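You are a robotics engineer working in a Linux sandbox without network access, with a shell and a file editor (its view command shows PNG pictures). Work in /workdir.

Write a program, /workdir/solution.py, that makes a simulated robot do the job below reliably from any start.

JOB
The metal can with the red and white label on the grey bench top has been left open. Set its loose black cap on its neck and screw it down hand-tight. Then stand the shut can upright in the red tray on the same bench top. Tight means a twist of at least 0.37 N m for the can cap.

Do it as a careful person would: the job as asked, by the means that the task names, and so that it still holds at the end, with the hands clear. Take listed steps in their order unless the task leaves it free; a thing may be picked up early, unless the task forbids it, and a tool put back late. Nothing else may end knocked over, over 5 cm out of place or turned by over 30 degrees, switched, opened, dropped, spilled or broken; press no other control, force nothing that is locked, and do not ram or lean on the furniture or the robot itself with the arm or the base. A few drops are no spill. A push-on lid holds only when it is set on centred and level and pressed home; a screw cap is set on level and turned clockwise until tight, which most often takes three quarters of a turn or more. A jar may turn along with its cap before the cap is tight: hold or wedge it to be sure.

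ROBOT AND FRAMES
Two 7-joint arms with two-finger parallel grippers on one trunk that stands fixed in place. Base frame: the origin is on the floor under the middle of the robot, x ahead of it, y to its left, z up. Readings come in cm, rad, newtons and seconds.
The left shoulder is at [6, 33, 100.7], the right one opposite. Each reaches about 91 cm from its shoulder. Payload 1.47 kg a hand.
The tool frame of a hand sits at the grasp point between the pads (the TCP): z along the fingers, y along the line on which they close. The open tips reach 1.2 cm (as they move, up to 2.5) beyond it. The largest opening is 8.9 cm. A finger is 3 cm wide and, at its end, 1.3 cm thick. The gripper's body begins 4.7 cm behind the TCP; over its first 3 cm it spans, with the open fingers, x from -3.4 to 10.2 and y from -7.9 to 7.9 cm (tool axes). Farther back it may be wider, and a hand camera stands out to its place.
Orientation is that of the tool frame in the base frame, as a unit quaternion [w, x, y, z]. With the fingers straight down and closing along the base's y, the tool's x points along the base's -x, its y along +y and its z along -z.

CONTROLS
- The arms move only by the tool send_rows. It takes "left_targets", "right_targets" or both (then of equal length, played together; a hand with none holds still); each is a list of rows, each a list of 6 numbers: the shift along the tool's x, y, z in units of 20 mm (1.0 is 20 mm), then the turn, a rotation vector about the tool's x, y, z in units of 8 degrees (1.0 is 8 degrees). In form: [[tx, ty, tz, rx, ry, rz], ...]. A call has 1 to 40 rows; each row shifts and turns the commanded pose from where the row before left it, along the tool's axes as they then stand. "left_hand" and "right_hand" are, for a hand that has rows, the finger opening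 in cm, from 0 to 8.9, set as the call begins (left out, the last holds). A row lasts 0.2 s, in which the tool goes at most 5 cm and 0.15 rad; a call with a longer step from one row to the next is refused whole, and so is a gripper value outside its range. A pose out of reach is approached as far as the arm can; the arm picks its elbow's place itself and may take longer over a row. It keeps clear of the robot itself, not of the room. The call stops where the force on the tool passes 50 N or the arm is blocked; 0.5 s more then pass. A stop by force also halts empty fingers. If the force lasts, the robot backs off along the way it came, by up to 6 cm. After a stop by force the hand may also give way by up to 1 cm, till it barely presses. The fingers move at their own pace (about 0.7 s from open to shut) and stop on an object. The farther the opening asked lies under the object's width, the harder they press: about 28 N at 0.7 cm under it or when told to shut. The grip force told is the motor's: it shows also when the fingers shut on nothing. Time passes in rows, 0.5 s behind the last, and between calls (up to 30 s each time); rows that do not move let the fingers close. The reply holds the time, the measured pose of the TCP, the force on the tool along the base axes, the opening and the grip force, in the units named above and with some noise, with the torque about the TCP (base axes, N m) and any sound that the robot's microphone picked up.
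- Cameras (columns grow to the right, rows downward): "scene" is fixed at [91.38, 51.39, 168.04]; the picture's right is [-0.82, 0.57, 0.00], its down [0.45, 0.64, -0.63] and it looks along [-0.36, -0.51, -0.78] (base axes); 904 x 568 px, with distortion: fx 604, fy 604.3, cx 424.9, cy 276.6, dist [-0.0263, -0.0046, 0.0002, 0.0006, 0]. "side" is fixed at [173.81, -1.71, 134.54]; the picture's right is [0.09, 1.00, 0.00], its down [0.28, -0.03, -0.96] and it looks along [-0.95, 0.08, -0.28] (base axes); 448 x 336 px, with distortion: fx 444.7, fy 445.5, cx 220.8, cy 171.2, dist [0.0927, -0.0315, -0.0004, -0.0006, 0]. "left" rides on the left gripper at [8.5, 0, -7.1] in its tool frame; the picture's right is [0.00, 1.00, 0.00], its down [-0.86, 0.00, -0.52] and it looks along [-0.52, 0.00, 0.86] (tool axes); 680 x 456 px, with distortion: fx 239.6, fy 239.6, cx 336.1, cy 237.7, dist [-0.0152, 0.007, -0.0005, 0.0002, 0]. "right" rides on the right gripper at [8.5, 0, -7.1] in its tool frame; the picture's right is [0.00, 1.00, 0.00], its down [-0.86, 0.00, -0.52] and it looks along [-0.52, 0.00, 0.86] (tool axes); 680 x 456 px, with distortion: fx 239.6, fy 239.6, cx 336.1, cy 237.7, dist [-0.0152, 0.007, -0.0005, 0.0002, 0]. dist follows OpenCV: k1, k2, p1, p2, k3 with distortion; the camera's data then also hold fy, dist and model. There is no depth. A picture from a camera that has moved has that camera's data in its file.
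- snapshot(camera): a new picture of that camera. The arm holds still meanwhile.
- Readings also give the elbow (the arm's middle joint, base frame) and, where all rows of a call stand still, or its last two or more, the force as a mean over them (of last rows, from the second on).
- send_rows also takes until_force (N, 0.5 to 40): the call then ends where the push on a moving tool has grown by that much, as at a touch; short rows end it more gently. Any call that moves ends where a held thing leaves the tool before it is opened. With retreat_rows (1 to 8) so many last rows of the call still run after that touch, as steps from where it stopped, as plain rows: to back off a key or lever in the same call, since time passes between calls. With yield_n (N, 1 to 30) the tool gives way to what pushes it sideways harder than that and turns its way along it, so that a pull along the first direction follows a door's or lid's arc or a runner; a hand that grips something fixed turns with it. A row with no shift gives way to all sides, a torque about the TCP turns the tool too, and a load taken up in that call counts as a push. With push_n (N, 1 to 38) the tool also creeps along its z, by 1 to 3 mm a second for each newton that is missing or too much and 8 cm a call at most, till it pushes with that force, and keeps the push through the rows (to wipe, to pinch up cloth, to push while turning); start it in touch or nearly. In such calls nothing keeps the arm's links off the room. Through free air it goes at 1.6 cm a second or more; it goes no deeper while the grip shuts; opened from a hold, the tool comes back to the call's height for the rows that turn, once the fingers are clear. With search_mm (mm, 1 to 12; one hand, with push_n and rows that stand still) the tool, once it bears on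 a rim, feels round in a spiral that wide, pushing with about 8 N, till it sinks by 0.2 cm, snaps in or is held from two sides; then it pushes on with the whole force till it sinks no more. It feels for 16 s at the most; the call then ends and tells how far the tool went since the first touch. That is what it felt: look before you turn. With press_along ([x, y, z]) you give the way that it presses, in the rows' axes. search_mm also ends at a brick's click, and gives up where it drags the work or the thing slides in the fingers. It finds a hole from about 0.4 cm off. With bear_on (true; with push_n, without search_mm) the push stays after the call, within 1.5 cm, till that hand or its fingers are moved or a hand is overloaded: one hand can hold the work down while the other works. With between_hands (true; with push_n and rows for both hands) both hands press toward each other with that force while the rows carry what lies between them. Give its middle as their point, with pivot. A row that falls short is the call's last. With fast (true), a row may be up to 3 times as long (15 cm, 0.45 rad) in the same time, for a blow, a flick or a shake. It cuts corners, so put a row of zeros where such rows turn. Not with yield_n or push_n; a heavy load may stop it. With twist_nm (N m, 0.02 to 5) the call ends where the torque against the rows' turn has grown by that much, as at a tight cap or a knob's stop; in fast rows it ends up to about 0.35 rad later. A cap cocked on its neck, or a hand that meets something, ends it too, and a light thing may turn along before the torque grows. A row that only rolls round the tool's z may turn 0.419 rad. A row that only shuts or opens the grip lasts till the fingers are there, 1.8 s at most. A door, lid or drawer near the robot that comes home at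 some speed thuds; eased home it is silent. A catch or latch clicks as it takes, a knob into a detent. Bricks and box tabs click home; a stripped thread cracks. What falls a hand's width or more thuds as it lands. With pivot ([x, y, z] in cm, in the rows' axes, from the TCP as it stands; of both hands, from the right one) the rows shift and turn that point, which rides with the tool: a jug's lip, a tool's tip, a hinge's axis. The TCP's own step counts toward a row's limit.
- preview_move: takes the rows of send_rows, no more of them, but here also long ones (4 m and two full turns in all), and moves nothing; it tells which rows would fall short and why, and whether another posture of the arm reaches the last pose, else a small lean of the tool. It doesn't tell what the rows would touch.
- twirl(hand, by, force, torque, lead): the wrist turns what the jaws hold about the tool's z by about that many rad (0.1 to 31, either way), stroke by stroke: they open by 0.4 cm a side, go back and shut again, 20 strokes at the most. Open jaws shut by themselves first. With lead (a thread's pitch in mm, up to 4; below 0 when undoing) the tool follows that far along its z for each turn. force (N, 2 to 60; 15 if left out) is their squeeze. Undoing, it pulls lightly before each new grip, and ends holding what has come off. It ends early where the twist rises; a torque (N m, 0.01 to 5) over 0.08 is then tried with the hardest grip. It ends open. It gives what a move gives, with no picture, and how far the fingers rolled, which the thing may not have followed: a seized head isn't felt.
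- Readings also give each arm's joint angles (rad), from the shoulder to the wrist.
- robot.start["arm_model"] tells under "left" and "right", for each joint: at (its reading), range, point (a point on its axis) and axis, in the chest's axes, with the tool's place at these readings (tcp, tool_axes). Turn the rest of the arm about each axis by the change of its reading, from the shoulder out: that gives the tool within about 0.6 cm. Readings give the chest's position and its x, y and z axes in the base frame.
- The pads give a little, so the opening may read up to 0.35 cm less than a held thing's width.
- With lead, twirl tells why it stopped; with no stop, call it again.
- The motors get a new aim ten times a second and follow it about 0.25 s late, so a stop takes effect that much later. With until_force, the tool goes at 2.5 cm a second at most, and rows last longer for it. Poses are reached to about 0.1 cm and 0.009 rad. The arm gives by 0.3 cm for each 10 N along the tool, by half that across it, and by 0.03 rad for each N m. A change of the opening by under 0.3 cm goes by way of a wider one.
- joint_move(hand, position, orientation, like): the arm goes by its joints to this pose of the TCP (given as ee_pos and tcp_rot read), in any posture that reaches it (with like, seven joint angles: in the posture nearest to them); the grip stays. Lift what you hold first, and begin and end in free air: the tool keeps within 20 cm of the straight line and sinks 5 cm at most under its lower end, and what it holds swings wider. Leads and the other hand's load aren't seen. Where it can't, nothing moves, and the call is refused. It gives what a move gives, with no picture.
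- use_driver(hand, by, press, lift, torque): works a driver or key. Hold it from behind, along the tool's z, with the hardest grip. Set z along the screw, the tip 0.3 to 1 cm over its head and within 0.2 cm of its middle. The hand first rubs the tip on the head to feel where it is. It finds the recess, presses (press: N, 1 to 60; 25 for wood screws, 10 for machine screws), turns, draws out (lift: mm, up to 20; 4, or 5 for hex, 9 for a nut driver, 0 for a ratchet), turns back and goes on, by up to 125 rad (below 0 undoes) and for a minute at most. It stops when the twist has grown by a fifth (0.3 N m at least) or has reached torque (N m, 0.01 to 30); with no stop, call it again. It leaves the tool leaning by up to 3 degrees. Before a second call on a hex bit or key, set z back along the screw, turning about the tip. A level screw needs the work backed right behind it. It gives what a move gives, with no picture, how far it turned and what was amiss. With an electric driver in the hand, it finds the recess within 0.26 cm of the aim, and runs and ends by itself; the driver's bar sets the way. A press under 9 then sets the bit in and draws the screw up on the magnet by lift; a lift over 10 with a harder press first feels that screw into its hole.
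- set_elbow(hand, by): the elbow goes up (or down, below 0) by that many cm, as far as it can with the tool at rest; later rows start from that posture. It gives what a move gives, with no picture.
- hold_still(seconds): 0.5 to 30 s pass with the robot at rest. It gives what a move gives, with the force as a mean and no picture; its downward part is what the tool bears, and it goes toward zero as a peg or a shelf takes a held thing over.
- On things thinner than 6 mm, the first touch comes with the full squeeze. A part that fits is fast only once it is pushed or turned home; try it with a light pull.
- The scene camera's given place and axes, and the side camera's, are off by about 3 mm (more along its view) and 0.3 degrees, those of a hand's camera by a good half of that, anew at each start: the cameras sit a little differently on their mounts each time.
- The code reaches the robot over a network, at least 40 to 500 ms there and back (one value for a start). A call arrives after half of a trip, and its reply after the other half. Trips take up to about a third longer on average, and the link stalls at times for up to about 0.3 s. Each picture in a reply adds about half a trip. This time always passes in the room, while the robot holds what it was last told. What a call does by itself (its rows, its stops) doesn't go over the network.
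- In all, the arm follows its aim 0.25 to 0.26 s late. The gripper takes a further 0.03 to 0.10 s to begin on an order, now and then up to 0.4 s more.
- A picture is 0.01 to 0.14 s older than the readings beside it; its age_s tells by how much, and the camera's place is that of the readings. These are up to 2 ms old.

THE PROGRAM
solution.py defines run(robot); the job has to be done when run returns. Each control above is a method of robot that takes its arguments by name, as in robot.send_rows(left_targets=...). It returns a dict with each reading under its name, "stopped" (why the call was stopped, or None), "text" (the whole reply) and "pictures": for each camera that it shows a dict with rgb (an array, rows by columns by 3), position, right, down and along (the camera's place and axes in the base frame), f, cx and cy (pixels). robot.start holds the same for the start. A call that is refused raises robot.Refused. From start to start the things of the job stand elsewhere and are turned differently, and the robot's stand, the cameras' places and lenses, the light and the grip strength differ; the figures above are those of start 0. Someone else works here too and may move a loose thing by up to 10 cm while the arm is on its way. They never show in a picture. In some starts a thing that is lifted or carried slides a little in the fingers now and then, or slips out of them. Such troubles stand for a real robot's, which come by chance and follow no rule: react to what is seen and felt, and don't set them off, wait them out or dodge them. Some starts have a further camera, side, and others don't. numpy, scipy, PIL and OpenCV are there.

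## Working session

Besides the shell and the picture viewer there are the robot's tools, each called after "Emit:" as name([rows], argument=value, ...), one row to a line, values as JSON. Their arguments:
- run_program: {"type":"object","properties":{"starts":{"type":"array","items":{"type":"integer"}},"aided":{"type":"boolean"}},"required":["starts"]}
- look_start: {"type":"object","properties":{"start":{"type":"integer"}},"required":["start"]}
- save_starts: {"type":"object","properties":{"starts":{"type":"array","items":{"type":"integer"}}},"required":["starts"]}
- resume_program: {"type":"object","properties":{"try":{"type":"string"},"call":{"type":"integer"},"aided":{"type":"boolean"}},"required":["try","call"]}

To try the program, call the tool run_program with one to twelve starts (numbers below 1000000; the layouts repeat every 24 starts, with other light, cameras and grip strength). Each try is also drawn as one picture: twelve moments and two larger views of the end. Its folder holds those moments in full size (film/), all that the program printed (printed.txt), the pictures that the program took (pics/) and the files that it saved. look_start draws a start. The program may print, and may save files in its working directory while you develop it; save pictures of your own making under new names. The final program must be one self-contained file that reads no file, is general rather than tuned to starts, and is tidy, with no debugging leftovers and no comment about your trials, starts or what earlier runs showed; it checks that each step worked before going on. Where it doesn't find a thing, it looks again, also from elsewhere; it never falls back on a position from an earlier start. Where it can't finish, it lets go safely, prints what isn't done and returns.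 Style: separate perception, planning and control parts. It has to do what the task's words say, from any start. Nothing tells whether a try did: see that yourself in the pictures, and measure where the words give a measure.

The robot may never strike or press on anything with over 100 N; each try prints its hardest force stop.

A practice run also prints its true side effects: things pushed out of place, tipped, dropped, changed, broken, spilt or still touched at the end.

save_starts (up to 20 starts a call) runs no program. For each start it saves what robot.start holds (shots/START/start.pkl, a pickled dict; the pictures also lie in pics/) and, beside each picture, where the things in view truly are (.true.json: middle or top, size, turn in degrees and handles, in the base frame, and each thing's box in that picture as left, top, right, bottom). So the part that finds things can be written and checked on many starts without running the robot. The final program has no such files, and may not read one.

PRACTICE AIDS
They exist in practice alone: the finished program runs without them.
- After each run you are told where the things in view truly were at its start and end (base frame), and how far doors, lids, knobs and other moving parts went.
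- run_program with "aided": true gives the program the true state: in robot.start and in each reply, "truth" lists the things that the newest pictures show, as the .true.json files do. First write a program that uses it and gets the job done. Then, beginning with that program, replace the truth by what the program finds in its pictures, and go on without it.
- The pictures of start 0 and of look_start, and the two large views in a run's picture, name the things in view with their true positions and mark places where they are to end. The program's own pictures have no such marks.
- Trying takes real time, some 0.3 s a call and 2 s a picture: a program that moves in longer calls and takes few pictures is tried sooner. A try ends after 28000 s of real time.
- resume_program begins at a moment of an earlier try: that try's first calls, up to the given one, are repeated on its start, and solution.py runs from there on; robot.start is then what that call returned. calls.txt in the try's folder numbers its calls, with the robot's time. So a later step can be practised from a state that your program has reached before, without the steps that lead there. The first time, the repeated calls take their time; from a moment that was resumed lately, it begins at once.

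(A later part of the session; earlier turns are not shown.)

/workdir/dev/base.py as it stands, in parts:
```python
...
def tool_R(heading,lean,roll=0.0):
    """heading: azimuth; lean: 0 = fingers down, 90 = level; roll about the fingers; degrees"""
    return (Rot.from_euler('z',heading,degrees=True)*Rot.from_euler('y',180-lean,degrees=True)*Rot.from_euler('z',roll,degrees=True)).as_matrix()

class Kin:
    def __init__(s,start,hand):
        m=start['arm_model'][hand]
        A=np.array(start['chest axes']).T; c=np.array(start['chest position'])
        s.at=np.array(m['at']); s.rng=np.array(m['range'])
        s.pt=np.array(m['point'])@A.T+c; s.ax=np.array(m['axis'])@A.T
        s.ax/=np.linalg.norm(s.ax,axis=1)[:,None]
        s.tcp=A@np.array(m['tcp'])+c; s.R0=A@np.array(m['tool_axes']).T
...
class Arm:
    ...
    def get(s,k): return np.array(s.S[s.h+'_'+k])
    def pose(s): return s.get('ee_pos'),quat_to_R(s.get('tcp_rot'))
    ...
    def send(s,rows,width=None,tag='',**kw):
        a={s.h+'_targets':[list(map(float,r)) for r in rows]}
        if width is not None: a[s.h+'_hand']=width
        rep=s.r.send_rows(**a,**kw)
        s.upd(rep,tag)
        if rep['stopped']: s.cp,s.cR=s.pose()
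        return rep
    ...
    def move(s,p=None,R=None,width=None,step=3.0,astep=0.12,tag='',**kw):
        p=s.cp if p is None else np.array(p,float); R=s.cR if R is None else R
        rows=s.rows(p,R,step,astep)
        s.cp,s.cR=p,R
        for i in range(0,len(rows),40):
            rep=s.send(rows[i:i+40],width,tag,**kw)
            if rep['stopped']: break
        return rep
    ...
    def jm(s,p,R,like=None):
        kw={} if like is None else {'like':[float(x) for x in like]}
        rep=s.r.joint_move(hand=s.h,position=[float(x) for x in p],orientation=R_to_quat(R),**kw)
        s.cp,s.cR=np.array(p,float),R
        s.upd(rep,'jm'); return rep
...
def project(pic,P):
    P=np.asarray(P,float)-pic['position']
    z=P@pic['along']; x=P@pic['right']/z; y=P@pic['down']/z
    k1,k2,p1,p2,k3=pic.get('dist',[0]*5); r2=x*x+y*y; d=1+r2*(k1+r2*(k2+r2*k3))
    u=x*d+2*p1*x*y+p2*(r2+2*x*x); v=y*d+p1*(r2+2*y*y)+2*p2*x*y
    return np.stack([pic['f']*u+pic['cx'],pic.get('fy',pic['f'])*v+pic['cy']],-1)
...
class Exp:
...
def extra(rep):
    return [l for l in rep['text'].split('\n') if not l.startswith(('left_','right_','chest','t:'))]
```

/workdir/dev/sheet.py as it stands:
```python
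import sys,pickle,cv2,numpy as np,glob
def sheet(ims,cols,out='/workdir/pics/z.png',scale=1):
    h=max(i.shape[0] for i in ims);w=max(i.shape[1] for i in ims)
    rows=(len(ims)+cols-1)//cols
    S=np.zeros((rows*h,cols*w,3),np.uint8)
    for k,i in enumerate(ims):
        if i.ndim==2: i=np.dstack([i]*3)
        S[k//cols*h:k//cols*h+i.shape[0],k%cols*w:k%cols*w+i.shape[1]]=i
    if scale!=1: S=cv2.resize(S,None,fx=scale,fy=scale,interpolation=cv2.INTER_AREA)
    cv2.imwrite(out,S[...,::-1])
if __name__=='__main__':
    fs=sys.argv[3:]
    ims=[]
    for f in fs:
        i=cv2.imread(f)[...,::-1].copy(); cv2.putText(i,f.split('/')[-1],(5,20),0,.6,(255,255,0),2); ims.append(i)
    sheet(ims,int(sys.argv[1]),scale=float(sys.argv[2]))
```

View /workdir/pics/z.png

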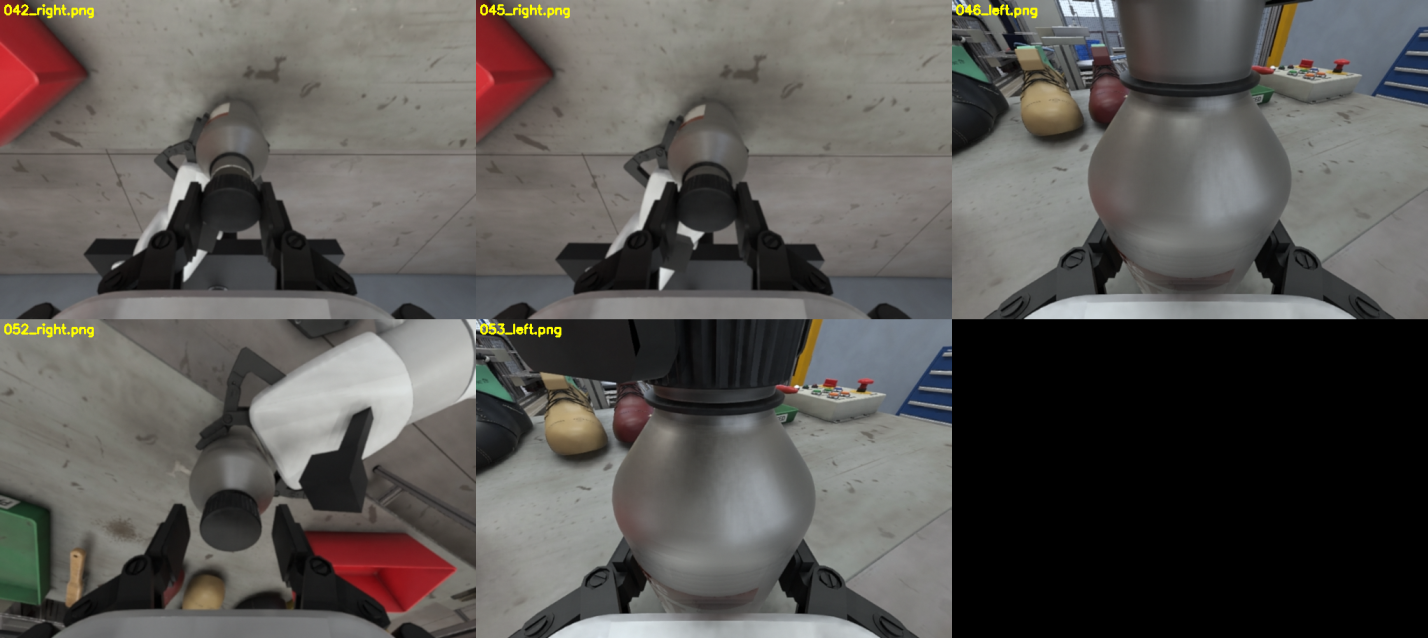

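Emit:
resume_program(try="runs/006_start0", call=37, aided=true)

```text
start 0: the program ran to its end; ended at 111 s after 23 calls; force stops 0; side effects: stock is still touched; picture: runs/007_start0/film.png
truly, at the start (base frame, cm): empty cement can middle [78.3, -5.5, 88.4], turned -178.0 degrees; red parts tray middle [73.1, 27.4, 84.2], turned 119.0 degrees
truly, at the end (base frame, cm): empty cement can middle [64.8, -7.0, 88.5], turned 169.0 degrees; red parts tray middle [73.1, 27.4, 84.2], turned 119.0 degrees; can cap middle [64.9, -6.9, 96.4], turned -13.0 degrees
3] T=[-0.01 -0.02 -0.01] w=4.12 q7=1.13 
      yaw -54.3 [0.15 0.09 0.01] [(88.4, -179.0), (96.4, 40.0)]
[84] r turn10 p=[64.93 -7.08 97.68] F=[ 0.1  1.1 -0.3] T=[-0.01 -0.03  0.  ] w=4.12 q7=1.29 
      yaw -63.9 [ 0.09  0.01 -0.01] [(88.5, -179.0), (96.4, 30.0)]
[86] r turn10 p=[64.95 -7.05 97.68] F=[ 0.2  0.5 -0.2] T=[0.1  0.   0.22] w=4.12 q7=1.45 
      yaw -73.7 [ 0.02  0.01 -0.2 ] [(88.4, -179.0), (96.4, 20.0)]
[88] r turn5 p=[64.95 -7.06 97.67] F=[-0.5  0.3  0.7] T=[-0.02  0.02  0.39] w=4.12 q7=1.52 
      yaw -78.4 [ 0.02  0.01 -0.35] [(88.4, -179.0), (96.4, 16.0)]
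[90] r turn5 p=[64.93 -7.05 97.73] F=[ 0.4 -0.3 -1. ] T=[-0.01 -0.05  0.51] w=4.12 q7=1.60 
      yaw -83.1 [-0.04  0.06 -0.5 ] [(88.5, -180.0), (96.5, 11.0)]
[92] r turn5 p=[64.95 -7.04 97.7 ] F=[0.2 0.5 0.8] T=[-0.03 -0.03  0.6 ] w=4.12 q7=1.68 
      yaw -88.1 [-0.01 -0.02 -0.6 ] [(88.5, -180.0), (96.4, 6.0)]
[94] r turn5 p=[64.96 -7.04 97.73] F=[0.  0.5 0.1] T=[ 0.04 -0.01  0.67] w=4.12 q7=1.76 
      yaw -92.8 [-0.03  0.01 -0.68] [(88.5, -180.0), (96.5, 1.0)]
[96] r turn5 p=[64.95 -7.03 97.7 ] F=[-0.5 -0.3  0.6] T=[0.   0.01 0.92] w=4.12 q7=1.84 
      yaw -97.4 [-0.04  0.08 -0.93] [(88.5, 179.0), (96.4, -3.0)]
[98] r turn5 p=[64.93 -7.04 97.71] F=[-0.4 -0.1  0.3] T=[0.04 0.01 0.47] w=4.12 q7=1.94 
      yaw -103.3 [-0.03 -0.01 -0.51] [(88.5, 173.0), (96.5, -9.0)]
[99] r turn5 p=[64.87 -6.97 97.74] F=[-0.2  0.   0. ] T=[ 0.01 -0.01  0.77] w=4.12 q7=2.02 
      yaw -107.8 [ 0.01  0.09 -0.75] [(88.5, 168.0), (96.5, -14.0)]
[101] r turn5 p=[64.91 -6.96 97.74] F=[-0.6  1.9 -0.8] T=[0.11 0.06 0.79] w=4.08 q7=2.10 
      yaw -112.7 [ 0.12  0.01 -0.77] [(88.5, 168.0), (96.5, -14.0)]
[103] r turn5 p=[64.91 -7.03 97.73] F=[-0.5 -0.1 -1. ] T=[-0.07 -0.06  1.03] w=4.13 q7=2.17 
      yaw -117.3 [ 0.14  0.15 -1.08] [(88.5, 168.0), (96.5, -14.0)]
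[105] r turn5 p=[64.87 -7.05 97.71] F=[-2.4 -1.1 -0.1] T=[-0.06  0.05  1.14] w=4.13 q7=2.25 
      yaw -122.1 [-0.1   0.19 -1.12] [(88.5, 168.0), (96.4, -15.0)]
[106] r turn10 p=[64.87 -7.03 97.72] F=[-1.1 -0.5  0. ] T=[0.03 0.08 0.67] w=4.16 q7=2.44 
      yaw -133.0 [-0.15  0.15 -0.68] [(88.5, 168.0), (96.4, -14.0)]
[108] r turn10 p=[64.91 -7.02 97.74] F=[-2.4  1.  -0.4] T=[0.06 0.05 0.89] w=4.11 q7=2.60 
      yaw -142.4 [-0.03  0.19 -0.87] [(88.5, 167.0), (96.5, -15.0)]
[111] r grip p=[64.94 -7.02 97.69] F=[-0.3 -0.5  0.3] T=[ 0.    0.   -0.01] w=6.01 q7=2.62 
    [('nt can', [64.8, -7.0, 88.5], 169.0, 0), ('an cap', [64.9, -6.9, 96.4], -13.0, 0)]
```

```bash
cd /workdir/dev; cat > exp5.py <<'E'
def run(robot):
    E=Exp(robot);Rr=E.R;L=E.L
    R=tool_R(0,0,180)
    import io,contextlib
    def cap(): return [(t['centre'],t.get('tilt')) for t in E.S['truth'] if 'can' in t['name']]
    for dx,dy in ((0,0),(.15,0),(0,.2),(-.3,0),(0,-.35),(.5,0),(0,.6),(-.8,0)):
        with contextlib.redirect_stdout(io.StringIO()):
            Rr.move([64.9+dx,-7+dy,100],R)
            Rr.move([64.9+dx,-7+dy,97],step=.3,until_force=3)
            a=(Rr.pose()[0],cap()[1])
            Rr.send([[0]*6]*6,push_n=5,tag='push'); Rr.cp=Rr.pose()[0]
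            b=(Rr.pose()[0],cap()[1],Rr.get('wrist_force'))
        print(dx,dy,'touch',*a,'push',*b)
        if b[0][2]>98.6:
            rep=Rr.send([[0]*6]*6,push_n=8,search_mm=6,tag='search'); Rr.cp=Rr.pose()[0]
            print(extra(rep),cap())
        with contextlib.redirect_stdout(io.StringIO()):
            Rr.move(Rr.cp+[0,0,2],step=.5)
        print('   lifted',Rr.pose()[0],cap(),Rr.get('wrist_force'),Rr.get('width'))
E
cat base.py exp5.py > ../solution.py
```

```text
(no output)
```

Emit:
resume_program(try="runs/005_start0", call=31, aided=true)

```text
start 0: the program ran to its end; ended at 185 s after 39 calls; force stops 0; side effects: stock is still touched; stock/cap is still touched; picture: runs/008_start0/film.png
truly, at the start (base frame, cm): empty cement can middle [78.3, -5.5, 88.4], turned -178.0 degrees; red parts tray middle [73.1, 27.4, 84.2], turned 119.0 degrees
truly, at the end (base frame, cm): empty cement can middle [64.8, -7.1, 88.4], turned -180.0 degrees; red parts tray middle [73.1, 27.4, 84.2], turned 119.0 degrees; can cap middle [64.8, -7.1, 98.7], turned -90.0 degrees
des; the commanded pose is now the measured one
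["right joints allow a turn about the tool's z of: [2.967, -3.491]", 'the right tool went since the first touch: [-0.13, 0.5, -0.93]', 'stopped in row 6 (right hand): it sank and bears again, or is held from two sides; the commanded pose is now the measured one'] [([64.9, -6.9, 88.4], 1), ([64.8, -6.8, 96.7], 1)]
   lifted [ 64.68  -6.82 100.15] [([64.9, -6.9, 88.4], 0), ([64.7, -6.8, 98.6], 1)] [ 0.8  0.3 -0.6] 4.14
0.5 0 touch [65.41 -7.01 99.19] ([65.5, -7.0, 97.6], 0) push [65.45 -7.06 99.18] ([65.5, -7.1, 97.6], 0) [-0.8  0.   5.1]
[148] r search p=[65.9  -7.43 99.18] F=[-0.3  4.5  7.9] T=[ 0.19  0.1  -0.02] w=4.14 q7=0.27 
["right joints allow a turn about the tool's z of: [2.967, -3.491]", 'the right tool went since the first touch: [0.43, -0.37, 0.0]'] [([64.9, -7.0, 88.4], 0), ([65.9, -7.4, 97.6], 0)]
   lifted [ 65.87  -7.9  100.48] [([64.9, -6.9, 88.4], 0), ([65.9, -7.9, 98.9], 0)] [-0.2 -0.8 -0.1] 4.14
0 0.6 touch [64.86 -6.74 99.17] ([64.9, -6.7, 97.6], 0) push [64.91 -6.75 99.17] ([65.0, -6.8, 97.6], 0) [ 0.1 -0.5  4.9]
[160] r search p=[64.76 -6.91 98.23] F=[-0.1  0.6 -0.1] T=[-0.02  0.01 -0.01] w=4.14 q7=0.28 stopped in row 6 (right hand): it sank and bears again, or is held from two sides; the commanded pose is now the measured one
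["right joints allow a turn about the tool's z of: [2.967, -3.491]", 'the right tool went since the first touch: [-0.15, -0.15, -0.93]', 'stopped in row 6 (right hand): it sank and bears again, or is held from two sides; the commanded pose is now the measured one'] [([64.9, -6.9, 88.4], 0), ([64.8, -6.9, 96.7], 0)]
   lifted [ 64.83  -6.95 100.25] [([64.9, -6.9, 88.4], 0), ([64.9, -6.9, 98.7], 0)] [ 0.4  0.6 -0.1] 4.14
-0.8 0 touch [64.13 -6.98 99.19] ([64.2, -7.0, 97.6], 0) push [64.18 -7.01 99.16] ([64.2, -7.0, 97.6], 0) [-0.2  0.4  4.7]
[183] r search p=[64.78 -7.12 98.22] F=[0.6 0.5 0.4] T=[-0.01 -0.03  0.  ] w=4.14 q7=0.28 stopped in row 6 (right hand): it sank and bears again, or is held from two sides; the commanded pose is now the measured one
["right joints allow a turn about the tool's z of: [2.967, -3.491]", 'the right tool went since the first touch: [0.6, -0.13, -0.93]', 'stopped in row 6 (right hand): it sank and bears again, or is held from two sides; the commanded pose is now the measured one'] [([64.8, -7.1, 88.4], 0), ([64.8, -7.1, 96.7], 0)]
   lifted [ 64.85  -7.1  100.17] [([64.8, -7.1, 88.4], 0), ([64.9, -7.1, 98.6], 0)] [-0.4 -0.5 -0.5] 4.14
```

```bash
cd /workdir; d=$(ls -d runs/* | tail -1); head -n 22 $d/printed.txt | cut -c1-330
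```

```text
0 0 touch [64.85 -7.05 98.21] ([64.9, -7.0, 96.7], 0) push [64.94 -7.01 98.22] ([65.0, -7.0, 96.7], 0) [-0.5  1.5  5.3]
   lifted [64.93 -7.09 99.98] [([64.9, -7.0, 88.4], 0), ([65.0, -7.1, 98.4], 1)] [ 0.4 -0.5 -0.4] 4.14
0.15 0 touch [65.01 -7.04 99.18] ([65.0, -7.0, 97.6], 1) push [65.04 -7.04 99.17] ([65.1, -7.0, 97.6], 0) [-0.8  0.4  4. ]
[80] r search p=[64.72 -6.88 98.23] F=[-0.3  0.2 -0.4] T=[ 0.03 -0.05 -0.01] w=4.14 q7=0.24 stopped in row 6 (right hand): it sank and bears again, or is held from two sides; the commanded pose is now the measured one
["right joints allow a turn about the tool's z of: [2.967, -3.491]", 'the right tool went since the first touch: [-0.31, 0.17, -0.92]', 'stopped in row 6 (right hand): it sank and bears again, or is held from two sides; the commanded pose is now the measured one'] [([64.8, -7.0, 88.4], 1), ([64.8, -6.9, 96.7], 1)]
   lifted [ 64.74  -6.91 100.32] [([64.9, -7.0, 88.4], 0), ([64.8, -6.9, 98.8], 1)] [0.2 0.3 0.5] 4.14
0 0.2 touch [64.93 -6.74 99.19] ([65.0, -6.7, 97.6], 0) push [64.96 -6.77 99.17] ([65.0, -6.8, 97.6], 0) [-1.2  0.2  5.3]
[95] r search p=[64.7  -6.87 98.25] F=[ 0.3  0.7 -0.5] T=[ 0.04 -0.01  0.02] w=4.14 q7=0.24 stopped in row 6 (right hand): it sank and bears again, or is held from two sides; the commanded pose is now the measured one
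["right joints allow a turn about the tool's z of: [2.967, -3.491]", 'the right tool went since the first touch: [-0.27, -0.11, -0.92]', 'stopped in row 6 (right hand): it sank and bears again, or is held from two sides; the commanded pose is now the measured one'] [([64.8, -6.9, 88.4], 1), ([64.8, -6.9, 96.7], 1)]
   lifted [ 64.66  -6.86 100.24] [([64.8, -6.9, 88.4], 0), ([64.7, -6.9, 98.7], 1)] [-0.4 -0.3  0. ] 4.14
-0.3 0 touch [64.67 -7.   99.2 ] ([64.7, -7.0, 97.6], 0) push [64.68 -7.04 99.17] ([64.7, -7.0, 97.6], 0) [-0.1  1.3  5.5]
[108] r search p=[64.81 -6.85 98.23] F=[-0.7 -0.6  0.9] T=[ 0.01 -0.03  0.02] w=4.14 q7=0.25 stopped in row 6 (right hand): it sank and bears again, or is held from two sides; the commanded pose is now the measured one
["right joints allow a turn about the tool's z of: [2.967, -3.491]", 'the right tool went since the first touch: [0.13, 0.21, -0.93]', 'stopped in row 6 (right hand): it sank and bears again, or is held from two sides; the commanded pose is now the measured one'] [([64.9, -6.9, 88.4], 0), ([64.8, -6.8, 96.7], 0)]
   lifted [ 64.77  -6.78 100.24] [([64.9, -6.9, 88.4], 0), ([64.8, -6.8, 98.7], 0)] [ 0.3  0.6 -0.2] 4.14
0 -0.35 touch [64.89 -7.28 99.18] ([64.9, -7.3, 97.6], 0) push [64.92 -7.29 99.17] ([64.9, -7.3, 97.6], 1) [-0.5 -0.7  4.5]
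[125] r search p=[64.76 -6.78 98.24] F=[1.4 0.1 0.5] T=[-0.01 -0.01 -0.02] w=4.14 q7=0.28 stopped in row 6 (right hand): it sank and bears again, or is held from two sides; the commanded pose is now the measured one
["right joints allow a turn about the tool's z of: [2.967, -3.491]", 'the right tool went since the first touch: [-0.13, 0.5, -0.93]', 'stopped in row 6 (right hand): it sank and bears again, or is held from two sides; the commanded pose is now the measured one'] [([64.9, -6.9, 88.4], 1), ([64.8, -6.8, 96.7], 1)]
   lifted [ 64.68  -6.82 100.15] [([64.9, -6.9, 88.4], 0), ([64.7, -6.8, 98.6], 1)] [ 0.8  0.3 -0.6] 4.14
0.5 0 touch [65.41 -7.01 99.19] ([65.5, -7.0, 97.6], 0) push [65.45 -7.06 99.18] ([65.5, -7.1, 97.6], 0) [-0.8  0.   5.1]
[148] r search p=[65.9  -7.43 99.18] F=[-0.3  4.5  7.9] T=[ 0.19  0.1  -0.02] w=4.14 q7=0.27 
["right joints allow a turn about the tool's z of: [2.967, -3.491]", 'the right tool went since the first touch: [0.43, -0.37, 0.0]'] [([64.9, -7.0, 88.4], 0), ([65.9, -7.4, 97.6], 0)]
   lifted [ 65.87  -7.9  100.48] [([64.9, -6.9, 88.4], 0), ([65.9, -7.9, 98.9], 0)] [-0.2 -0.8 -0.1] 4.14
```

```bash
cd /workdir/dev; cat > prof.py <<'E'
from base import *
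from sheet import sheet
P=pickle.load(open('../runs/005_start0/pics.pkl','rb'))
pic=P['l10']; c=np.array([64.8,-7.0])
d=c-pic['position'][:2]; D=np.linalg.norm(d); d/=D; n=np.array([-d[1],d[0]])
# plane through the axis facing the camera, corrected to tangent points
s=.025
U,Z=np.meshgrid(np.arange(-5,5,s),np.arange(98,79,-s))
r=np.abs(U); back=r*r/D; side=np.sign(U)*r*np.sqrt(1-(r/D)**2)
X=c[0]+n[0]*side-d[0]*back; Y=c[1]+n[1]*side-d[1]*back
uv=project(pic,np.stack([X,Y,Z],-1)).astype(np.float32)
im=cv2.remap(pic['rgb'],uv[...,0],uv[...,1],cv2.INTER_CUBIC)
for z in range(80,98): 
    y=int((98-z)/s); cv2.line(im,(0,y),(20,y),(255,255,0)); cv2.putText(im,str(z-80),(22,y+4),0,.4,(255,255,0))
for u in range(-4,5):
    x=int((u+5)/s); cv2.line(im,(x,0),(x,20),(255,255,0))
prof=[(4,0),(4,11.3),(3.9,11.8),(1.85,14.8),(2.15,14.9),(2.15,15.1),(1.85,15.15),(1.85,16.8)]
for r,z in prof:
    for sg in (-1,1): cv2.circle(im,(int((sg*r+5)/s),int((18-z)/s)),2,(0,255,0),-1)
ims=[im]
P3=pickle.load(open('../runs/003_start0/pics.pkl','rb'))
def top(pic,c,z,s=.025,h=5):
    X,Y=np.meshgrid(np.arange(h,-h,-s),np.arange(h,-h,-s),indexing='ij')
    uv=project(pic,np.stack([X+c[0],Y+c[1],z+0*X],-1)).astype(np.float32)
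    im=cv2.remap(pic['rgb'],uv[...,0],uv[...,1],cv2.INTER_CUBIC)
    return im
def mark(im,r):
    for a in np.arange(0,6.28,.4): cv2.circle(im,(int(200+r*40*np.cos(a)),int(200+r*40*np.sin(a))),1,(0,255,0),-1)
    return im
a=np.vstack([mark(top(P3['c'],(78.3,-5.5),96.8),1.85),mark(top(P3['b'],(78.3,-5.5),96.8),1.85)])
b=np.vstack([mark(top(P['over'],(78.3,-5.5),96.8),1.85),mark(top(P['cap'],(72,-20),81.6),2.1)])
c=np.vstack([mark(top(P['capheld'],(71.9,-20.1),84.6),2.1),mark(top(P['sc'],(64.9,-7),96.8),1.85)])
sheet([im,a,b,c],4)
E
python3 prof.py
```

```text
(no output)
```

View /workdir/pics/z.png

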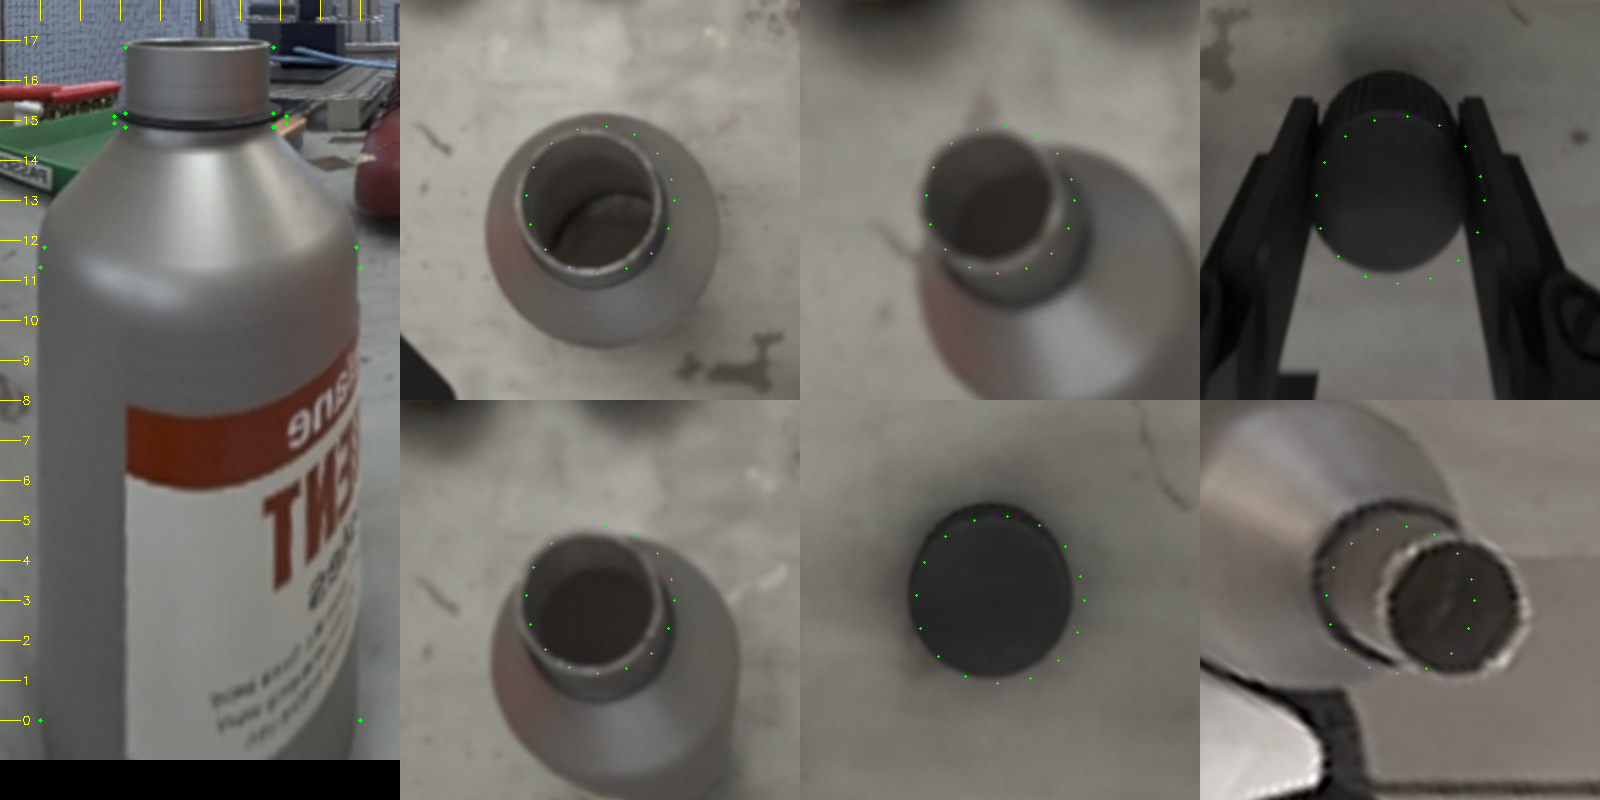

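```bash
cd /workdir/dev; cat > fing.py <<'E'
from base import *
from sheet import sheet
ims=[]
P=pickle.load(open('../runs/005_start0/pics.pkl','rb'))
pics=[P['over']]+[pickle.load(open(f'../shots/{i}/start.pkl','rb'))['pictures'][h] for i,h in ((3,'right'),(22,'left'))]
for pic in pics:
    im=cv2.resize(pic['rgb'][260:420,120:560],None,fx=3.6,fy=3.6,interpolation=cv2.INTER_CUBIC)
    im=(255*(im/255.)**.6).astype(np.uint8)
    nom=dict(pic,position=np.array([8.5,0,-7.1]),right=np.array([0,1.,0]),down=np.array([-.8559,0,-.5171]),along=np.array([-.5171,0,.8559]))
    for x in (-1.5,1.5):
        for y in (4.45,5.75):
            for z in (1.2,-1.5):
                for s in (-1,1):
                    u=(project(nom,[x,s*y,z])-[120,260]+.5)*3.6-.5
                    cv2.circle(im,(int(u[0]),int(u[1])),2,(0,255,0) if z>0 else (255,255,0),-1)
    ims.append(im)
sheet(ims,1,scale=.8)
E
python3 fing.py
```

```text
(no output)
```

View /workdir/pics/z.png

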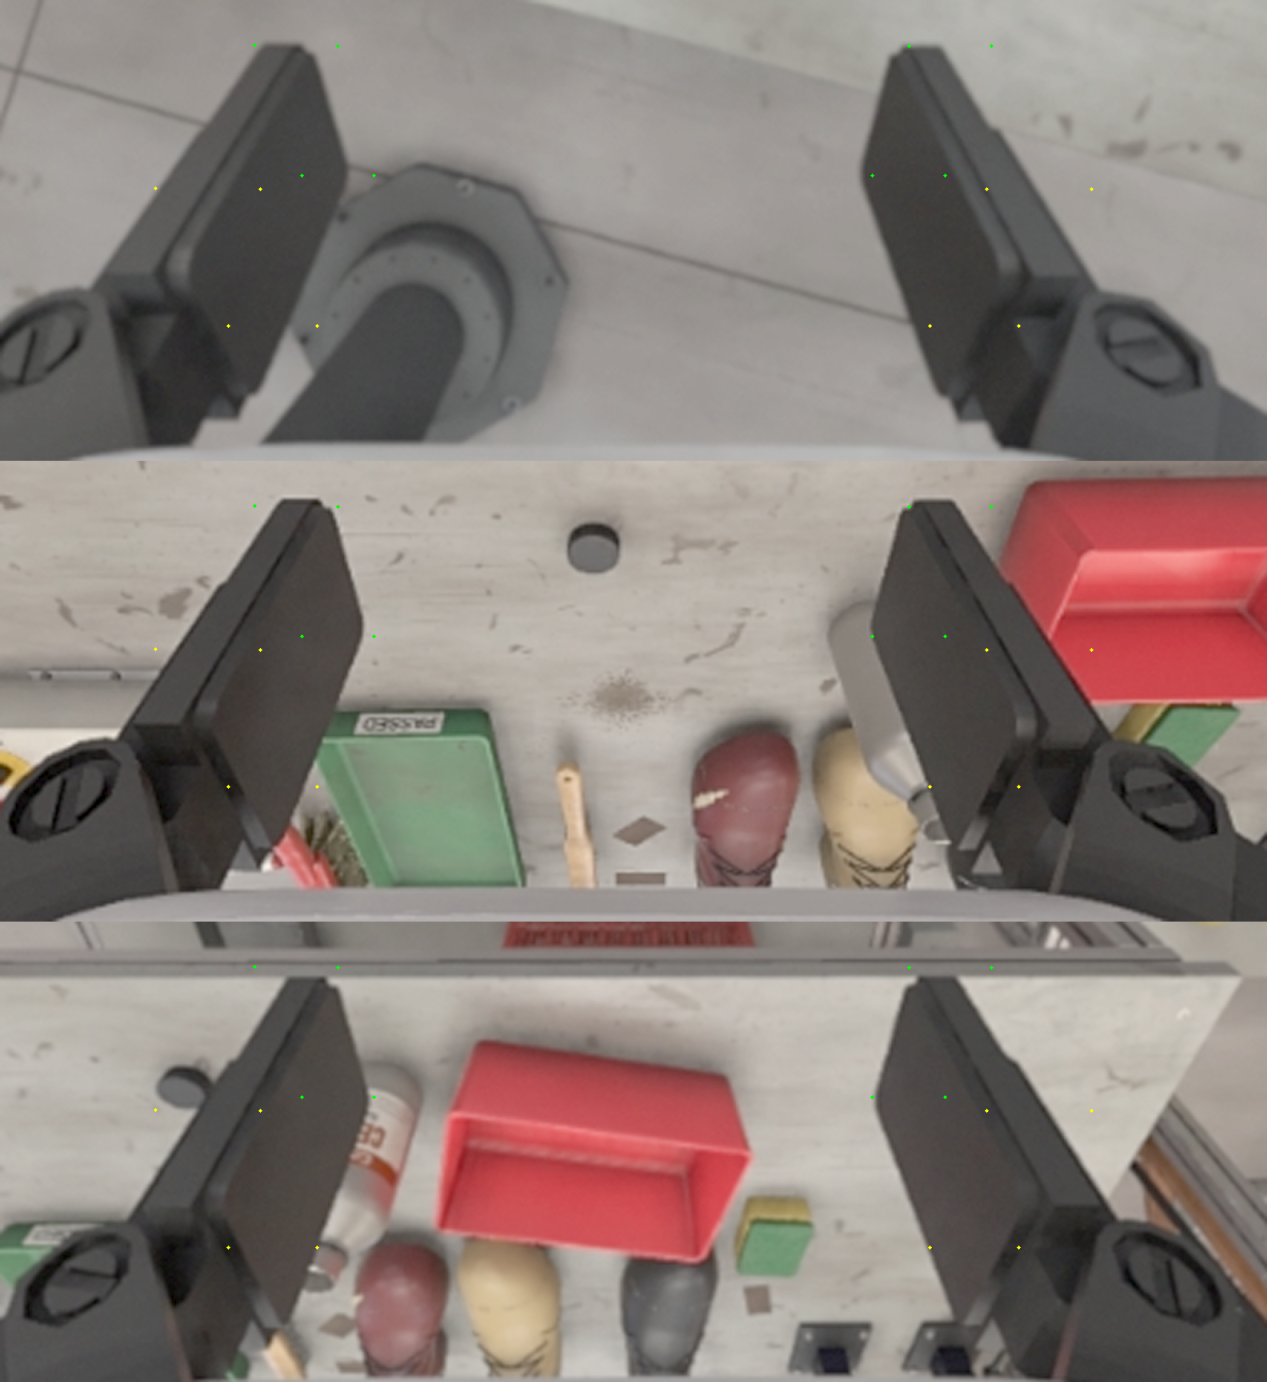

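```bash
cd /workdir/dev; cat > exp6.py <<'E'
def run(robot):
    import io,contextlib
    E=Exp(robot);Rr=E.R;L=E.L
    data=[]; known={}
    def sn(tag,cam):
        rep=robot.snapshot(camera=cam); E.S.update(rep)
        for t in rep.get('truth',[]): known[t['name']]=t
        p=dict(rep['pictures'][cam]); p['rgb']=cv2.imencode('.png',p['rgb'])[1]
        data.append(dict(tag=tag,cam=cam,pic=p,truth=dict(known),read={k:v for k,v in rep.items() if k not in('pictures','truth','text')}))
    def keep(): 
        for t in E.S.get('truth',[]): known[t['name']]=t
    for cam,p in robot.start['pictures'].items():
        keep(); p=dict(p); p['rgb']=cv2.imencode('.png',p['rgb'])[1]
        data.append(dict(tag='start',cam=cam,pic=p,truth=dict(known),read={k:v for k,v in robot.start.items() if k not in('pictures','truth','text')}))
    with contextlib.redirect_stdout(io.StringIO()):
        Rr.jm([54,-20,116],tool_R(15,42,180),like=[.3,0,0,1.4,0,1,0])
        L.jm([54,24,116],tool_R(-10,42,180),like=[.3,0,0,1.4,0,1,0])
        sn('over','right');sn('over','left')
        can=np.array(known['empty cement can']['centre'])+[0,0,9]
        h=np.degrees(np.arctan2(can[1]+33,can[0]-6)); d=np.hypot(can[1]+33,can[0]-6)
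        R=tool_R(h,float(np.interp(d,[66,75,82,88],[15,30,45,65])),180)
        Rr.move(can-R[:,2]*6+[0,0,2],R,width=6.5); sn('can','right')
        Rr.move([60,-22,106],tool_R(10,15,180)); sn('mid','right')
    pickle.dump(data,open('data.pkl','wb'))
    for d in data[-4:]: print([t['centre'] for n,t in d['truth'].items() if 'can' in n or 'red parts' in n])
E
cat base.py exp6.py > ../solution.py
```

```text
(no output)
```

Emit:
run_program(starts=[25,26,27,28,29,31,33,34,38,43,46,47], aided=true)

```text
start 25: the program ran to its end; ended at 10 s after 8 calls; force stops 0; side effects: none; picture: runs/009_start25/film.png
truly, at the start (base frame, cm): empty cement can middle [58.4, -11.5, 88.4], turned -2.0 degrees; red parts tray middle [65.3, 37.9, 84.2], turned -22.0 degrees
truly, at the end (base frame, cm): empty cement can middle [58.4, -11.5, 88.4], turned -2.0 degrees; red parts tray middle [65.3, 37.9, 84.2], turned -22.0 degrees; can cap middle [67.0, -25.0, 80.8], turned -90.0 degrees
[[58.4, -11.5, 88.4], [65.3, 37.9, 84.2], [67.0, -25.0, 80.8]]
[[58.4, -11.5, 88.4], [65.3, 37.9, 84.2], [67.0, -25.0, 80.8]]
[[58.4, -11.5, 88.4], [65.3, 37.9, 84.2], [67.0, -25.0, 80.8]]
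[[58.4, -11.5, 88.4], [65.3, 37.9, 84.2], [67.0, -25.0, 80.8]]

start 26: the program ran to its end; ended at 12 s after 8 calls; force stops 0; side effects: none; picture: runs/009_start26/film.png
truly, at the start (base frame, cm): empty cement can middle [75.6, -1.4, 88.4], turned -69.0 degrees; red parts tray middle [71.0, 28.3, 84.2], turned -109.0 degrees
truly, at the end (base frame, cm): empty cement can middle [75.6, -1.4, 88.4], turned -69.0 degrees; red parts tray middle [71.0, 28.3, 84.2], turned -109.0 degrees; can cap middle [72.0, -25.0, 80.8], turned -90.0 degrees
[[75.6, -1.4, 88.4], [71.0, 28.3, 84.2], [72.0, -25.0, 80.8]]
[[75.6, -1.4, 88.4], [71.0, 28.3, 84.2], [72.0, -25.0, 80.8]]
[[75.6, -1.4, 88.4], [71.0, 28.3, 84.2], [72.0, -25.0, 80.8]]
[[75.6, -1.4, 88.4], [71.0, 28.3, 84.2], [72.0, -25.0, 80.8]]

start 27: the program ran to its end; ended at 14 s after 8 calls; force stops 0; side effects: none; picture: runs/009_start27/film.png
truly, at the start (base frame, cm): empty cement can middle [77.1, 9.1, 88.4], turned -177.0 degrees; red parts tray middle [67.7, 29.2, 84.2], turned -89.0 degrees; can cap middle [67.0, -15.0, 80.8], turned -90.0 degrees
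truly, at the end (base frame, cm): empty cement can middle [77.1, 9.1, 88.4], turned -177.0 degrees; red parts tray middle [67.7, 29.2, 84.2], turned -89.0 degrees; can cap middle [67.0, -15.0, 80.8], turned -90.0 degrees
[[77.1, 9.1, 88.4], [67.7, 29.2, 84.2], [67.0, -15.0, 80.8]]
[[77.1, 9.1, 88.4], [67.7, 29.2, 84.2], [67.0, -15.0, 80.8]]
[[77.1, 9.1, 88.4], [67.7, 29.2, 84.2], [67.0, -15.0, 80.8]]
[[77.1, 9.1, 88.4], [67.7, 29.2, 84.2], [67.0, -15.0, 80.8]]

start 28: the program ran to its end; ended at 15 s after 8 calls; force stops 0; side effects: none; picture: runs/009_start28/film.png
truly, at the start (base frame, cm): empty cement can middle [88.1, -1.5, 88.4], turned -7.0 degrees; red parts tray middle [70.9, 22.6, 84.2], turned -43.0 degrees
truly, at the end (base frame, cm): empty cement can middle [88.1, -1.5, 88.4], turned -7.0 degrees; red parts tray middle [70.9, 22.6, 84.2], turned -43.0 degrees; can cap middle [72.0, -15.0, 80.8], turned -90.0 degrees
[[88.1, -1.5, 88.4], [70.9, 22.6, 84.2], [72.0, -15.0, 80.8]]
[[88.1, -1.5, 88.4], [70.9, 22.6, 84.2], [72.0, -15.0, 80.8]]
[[88.1, -1.5, 88.4], [70.9, 22.6, 84.2], [72.0, -15.0, 80.8]]
[[88.1, -1.5, 88.4], [70.9, 22.6, 84.2], [72.0, -15.0, 80.8]]

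start 29: the program ran to its end; ended at 14 s after 8 calls; force stops 0; side effects: none; picture: runs/009_start29/film.png
truly, at the start (base frame, cm): empty cement can middle [71.9, 2.2, 88.4], turned 33.0 degrees; red parts tray middle [72.0, 37.5, 84.2], turned 77.0 degrees
truly, at the end (base frame, cm): empty cement can middle [71.9, 2.2, 88.4], turned 33.0 degrees; red parts tray middle [72.0, 37.5, 84.2], turned 77.0 degrees; can cap middle [67.0, -20.0, 80.8], turned -90.0 degrees
[[71.9, 2.2, 88.4], [72.0, 37.5, 84.2], [67.0, -20.0, 80.8]]
[[71.9, 2.2, 88.4], [72.0, 37.5, 84.2], [67.0, -20.0, 80.8]]
[[71.9, 2.2, 88.4], [72.0, 37.5, 84.2], [67.0, -20.0, 80.8]]
[[71.9, 2.2, 88.4], [72.0, 37.5, 84.2], [67.0, -20.0, 80.8]]

start 31: the program ran to its end; ended at 16 s after 8 calls; force stops 0; side effects: none; picture: runs/009_start31/film.png
truly, at the start (base frame, cm): empty cement can middle [73.7, -5.6, 88.4], turned -4.0 degrees; red parts tray middle [71.4, 38.2, 84.2], turned -15.0 degrees
truly, at the end (base frame, cm): empty cement can middle [73.7, -5.6, 88.4], turned -4.0 degrees; red parts tray middle [71.4, 38.2, 84.2], turned -15.0 degrees; can cap middle [72.0, -25.0, 80.8], turned -90.0 degrees
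[[73.7, -5.6, 88.4], [71.4, 38.2, 84.2], [72.0, -25.0, 80.8]]
[[73.7, -5.6, 88.4], [71.4, 38.2, 84.2], [72.0, -25.0, 80.8]]
[[73.7, -5.6, 88.4], [71.4, 38.2, 84.2], [72.0, -25.0, 80.8]]
[[73.7, -5.6, 88.4], [71.4, 38.2, 84.2], [72.0, -25.0, 80.8]]

start 33: the program ran to its end; ended at 12 s after 8 calls; force stops 0; side effects: none; picture: runs/009_start33/film.png
truly, at the start (base frame, cm): empty cement can middle [82.6, -13.9, 88.4], turned 92.0 degrees; red parts tray middle [73.5, 30.3, 84.2], turned -21.0 degrees
truly, at the end (base frame, cm): empty cement can middle [82.6, -13.9, 88.4], turned 92.0 degrees; red parts tray middle [73.5, 30.3, 84.2], turned -21.0 degrees; can cap middle [72.0, -20.0, 80.8], turned -90.0 degrees
[[82.6, -13.9, 88.4], [73.5, 30.3, 84.2], [72.0, -20.0, 80.8]]
[[82.6, -13.9, 88.4], [73.5, 30.3, 84.2], [72.0, -20.0, 80.8]]
[[82.6, -13.9, 88.4], [73.5, 30.3, 84.2], [72.0, -20.0, 80.8]]
[[82.6, -13.9, 88.4], [73.5, 30.3, 84.2], [72.0, -20.0, 80.8]]

start 34: the program ran to its end; ended at 11 s after 8 calls; force stops 0; side effects: none; picture: runs/009_start34/film.png
truly, at the start (base frame, cm): empty cement can middle [73.4, -10.2, 88.4], turned -84.0 degrees; red parts tray middle [70.0, 6.5, 84.2], turned 8.0 degrees
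truly, at the end (base frame, cm): empty cement can middle [73.4, -10.2, 88.4], turned -84.0 degrees; red parts tray middle [70.0, 6.5, 84.2], turned 8.0 degrees; can cap middle [67.0, -20.0, 80.8], turned -90.0 degrees
[[73.4, -10.2, 88.4], [70.0, 6.5, 84.2], [67.0, -20.0, 80.8]]
[[73.4, -10.2, 88.4], [70.0, 6.5, 84.2], [67.0, -20.0, 80.8]]
[[73.4, -10.2, 88.4], [70.0, 6.5, 84.2], [67.0, -20.0, 80.8]]
[[73.4, -10.2, 88.4], [70.0, 6.5, 84.2], [67.0, -20.0, 80.8]]

start 38: the program ran to its end; ended at 14 s after 8 calls; force stops 0; side effects: none; picture: runs/009_start38/film.png
truly, at the start (base frame, cm): empty cement can middle [79.8, 9.1, 88.4], turned 152.0 degrees; red parts tray middle [67.0, 30.9, 84.2], turned -78.0 degrees; can cap middle [67.0, -15.0, 80.8], turned -90.0 degrees
truly, at the end (base frame, cm): empty cement can middle [79.8, 9.1, 88.4], turned 152.0 degrees; red parts tray middle [67.0, 30.9, 84.2], turned -78.0 degrees; can cap middle [67.0, -15.0, 80.8], turned -90.0 degrees
[[79.8, 9.1, 88.4], [67.0, 30.9, 84.2], [67.0, -15.0, 80.8]]
[[79.8, 9.1, 88.4], [67.0, 30.9, 84.2], [67.0, -15.0, 80.8]]
[[79.8, 9.1, 88.4], [67.0, 30.9, 84.2], [67.0, -15.0, 80.8]]
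[[79.8, 9.1, 88.4], [67.0, 30.9, 84.2], [67.0, -15.0, 80.8]]

start 43: the program ran to its end; ended at 14 s after 8 calls; force stops 0; side effects: none; picture: runs/009_start43/film.png
truly, at the start (base frame, cm): empty cement can middle [73.2, -9.8, 88.4], turned -109.0 degrees; red parts tray middle [74.0, 10.7, 84.2], turned -151.0 degrees
truly, at the end (base frame, cm): empty cement can middle [73.2, -9.8, 88.4], turned -109.0 degrees; red parts tray middle [74.0, 10.7, 84.2], turned -151.0 degrees; can cap middle [72.0, -20.0, 80.8], turned -90.0 degrees
[[73.2, -9.8, 88.4], [74.0, 10.7, 84.2], [72.0, -20.0, 80.8]]
[[73.2, -9.8, 88.4], [74.0, 10.7, 84.2], [72.0, -20.0, 80.8]]
[[73.2, -9.8, 88.4], [74.0, 10.7, 84.2], [72.0, -20.0, 80.8]]
[[73.2, -9.8, 88.4], [74.0, 10.7, 84.2], [72.0, -20.0, 80.8]]

start 46: the program ran to its end; ended at 13 s after 8 calls; force stops 0; side effects: none; picture: runs/009_start46/film.png
truly, at the start (base frame, cm): empty cement can middle [78.1, -7.9, 88.4], turned -88.0 degrees; red parts tray middle [80.8, 11.0, 84.2], turned -102.0 degrees
truly, at the end (base frame, cm): empty cement can middle [78.1, -7.9, 88.4], turned -88.0 degrees; red parts tray middle [80.8, 11.0, 84.2], turned -102.0 degrees; can cap middle [77.0, -25.0, 80.8], turned -90.0 degrees
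[[78.1, -7.9, 88.4], [80.8, 11.0, 84.2], [77.0, -25.0, 80.8]]
[[78.1, -7.9, 88.4], [80.8, 11.0, 84.2], [77.0, -25.0, 80.8]]
[[78.1, -7.9, 88.4], [80.8, 11.0, 84.2], [77.0, -25.0, 80.8]]
[[78.1, -7.9, 88.4], [80.8, 11.0, 84.2], [77.0, -25.0, 80.8]]

start 47: the program ran to its end; ended at 13 s after 8 calls; force stops 0; side effects: none; picture: runs/009_start47/film.png
truly, at the start (base frame, cm): empty cement can middle [79.0, -12.1, 88.4], turned -49.0 degrees; red parts tray middle [70.9, 8.2, 84.2], turned -2.0 degrees
truly, at the end (base frame, cm): empty cement can middle [79.0, -12.1, 88.4], turned -49.0 degrees; red parts tray middle [70.9, 8.2, 84.2], turned -2.0 degrees; can cap middle [72.0, -25.0, 80.8], turned -90.0 degrees
[[79.0, -12.1, 88.4], [70.9, 8.2, 84.2], [72.0, -25.0, 80.8]]
[[79.0, -12.1, 88.4], [70.9, 8.2, 84.2], [72.0, -25.0, 80.8]]
[[79.0, -12.1, 88.4], [70.9, 8.2, 84.2], [72.0, -25.0, 80.8]]
[[79.0, -12.1, 88.4], [70.9, 8.2, 84.2], [72.0, -25.0, 80.8]]
```

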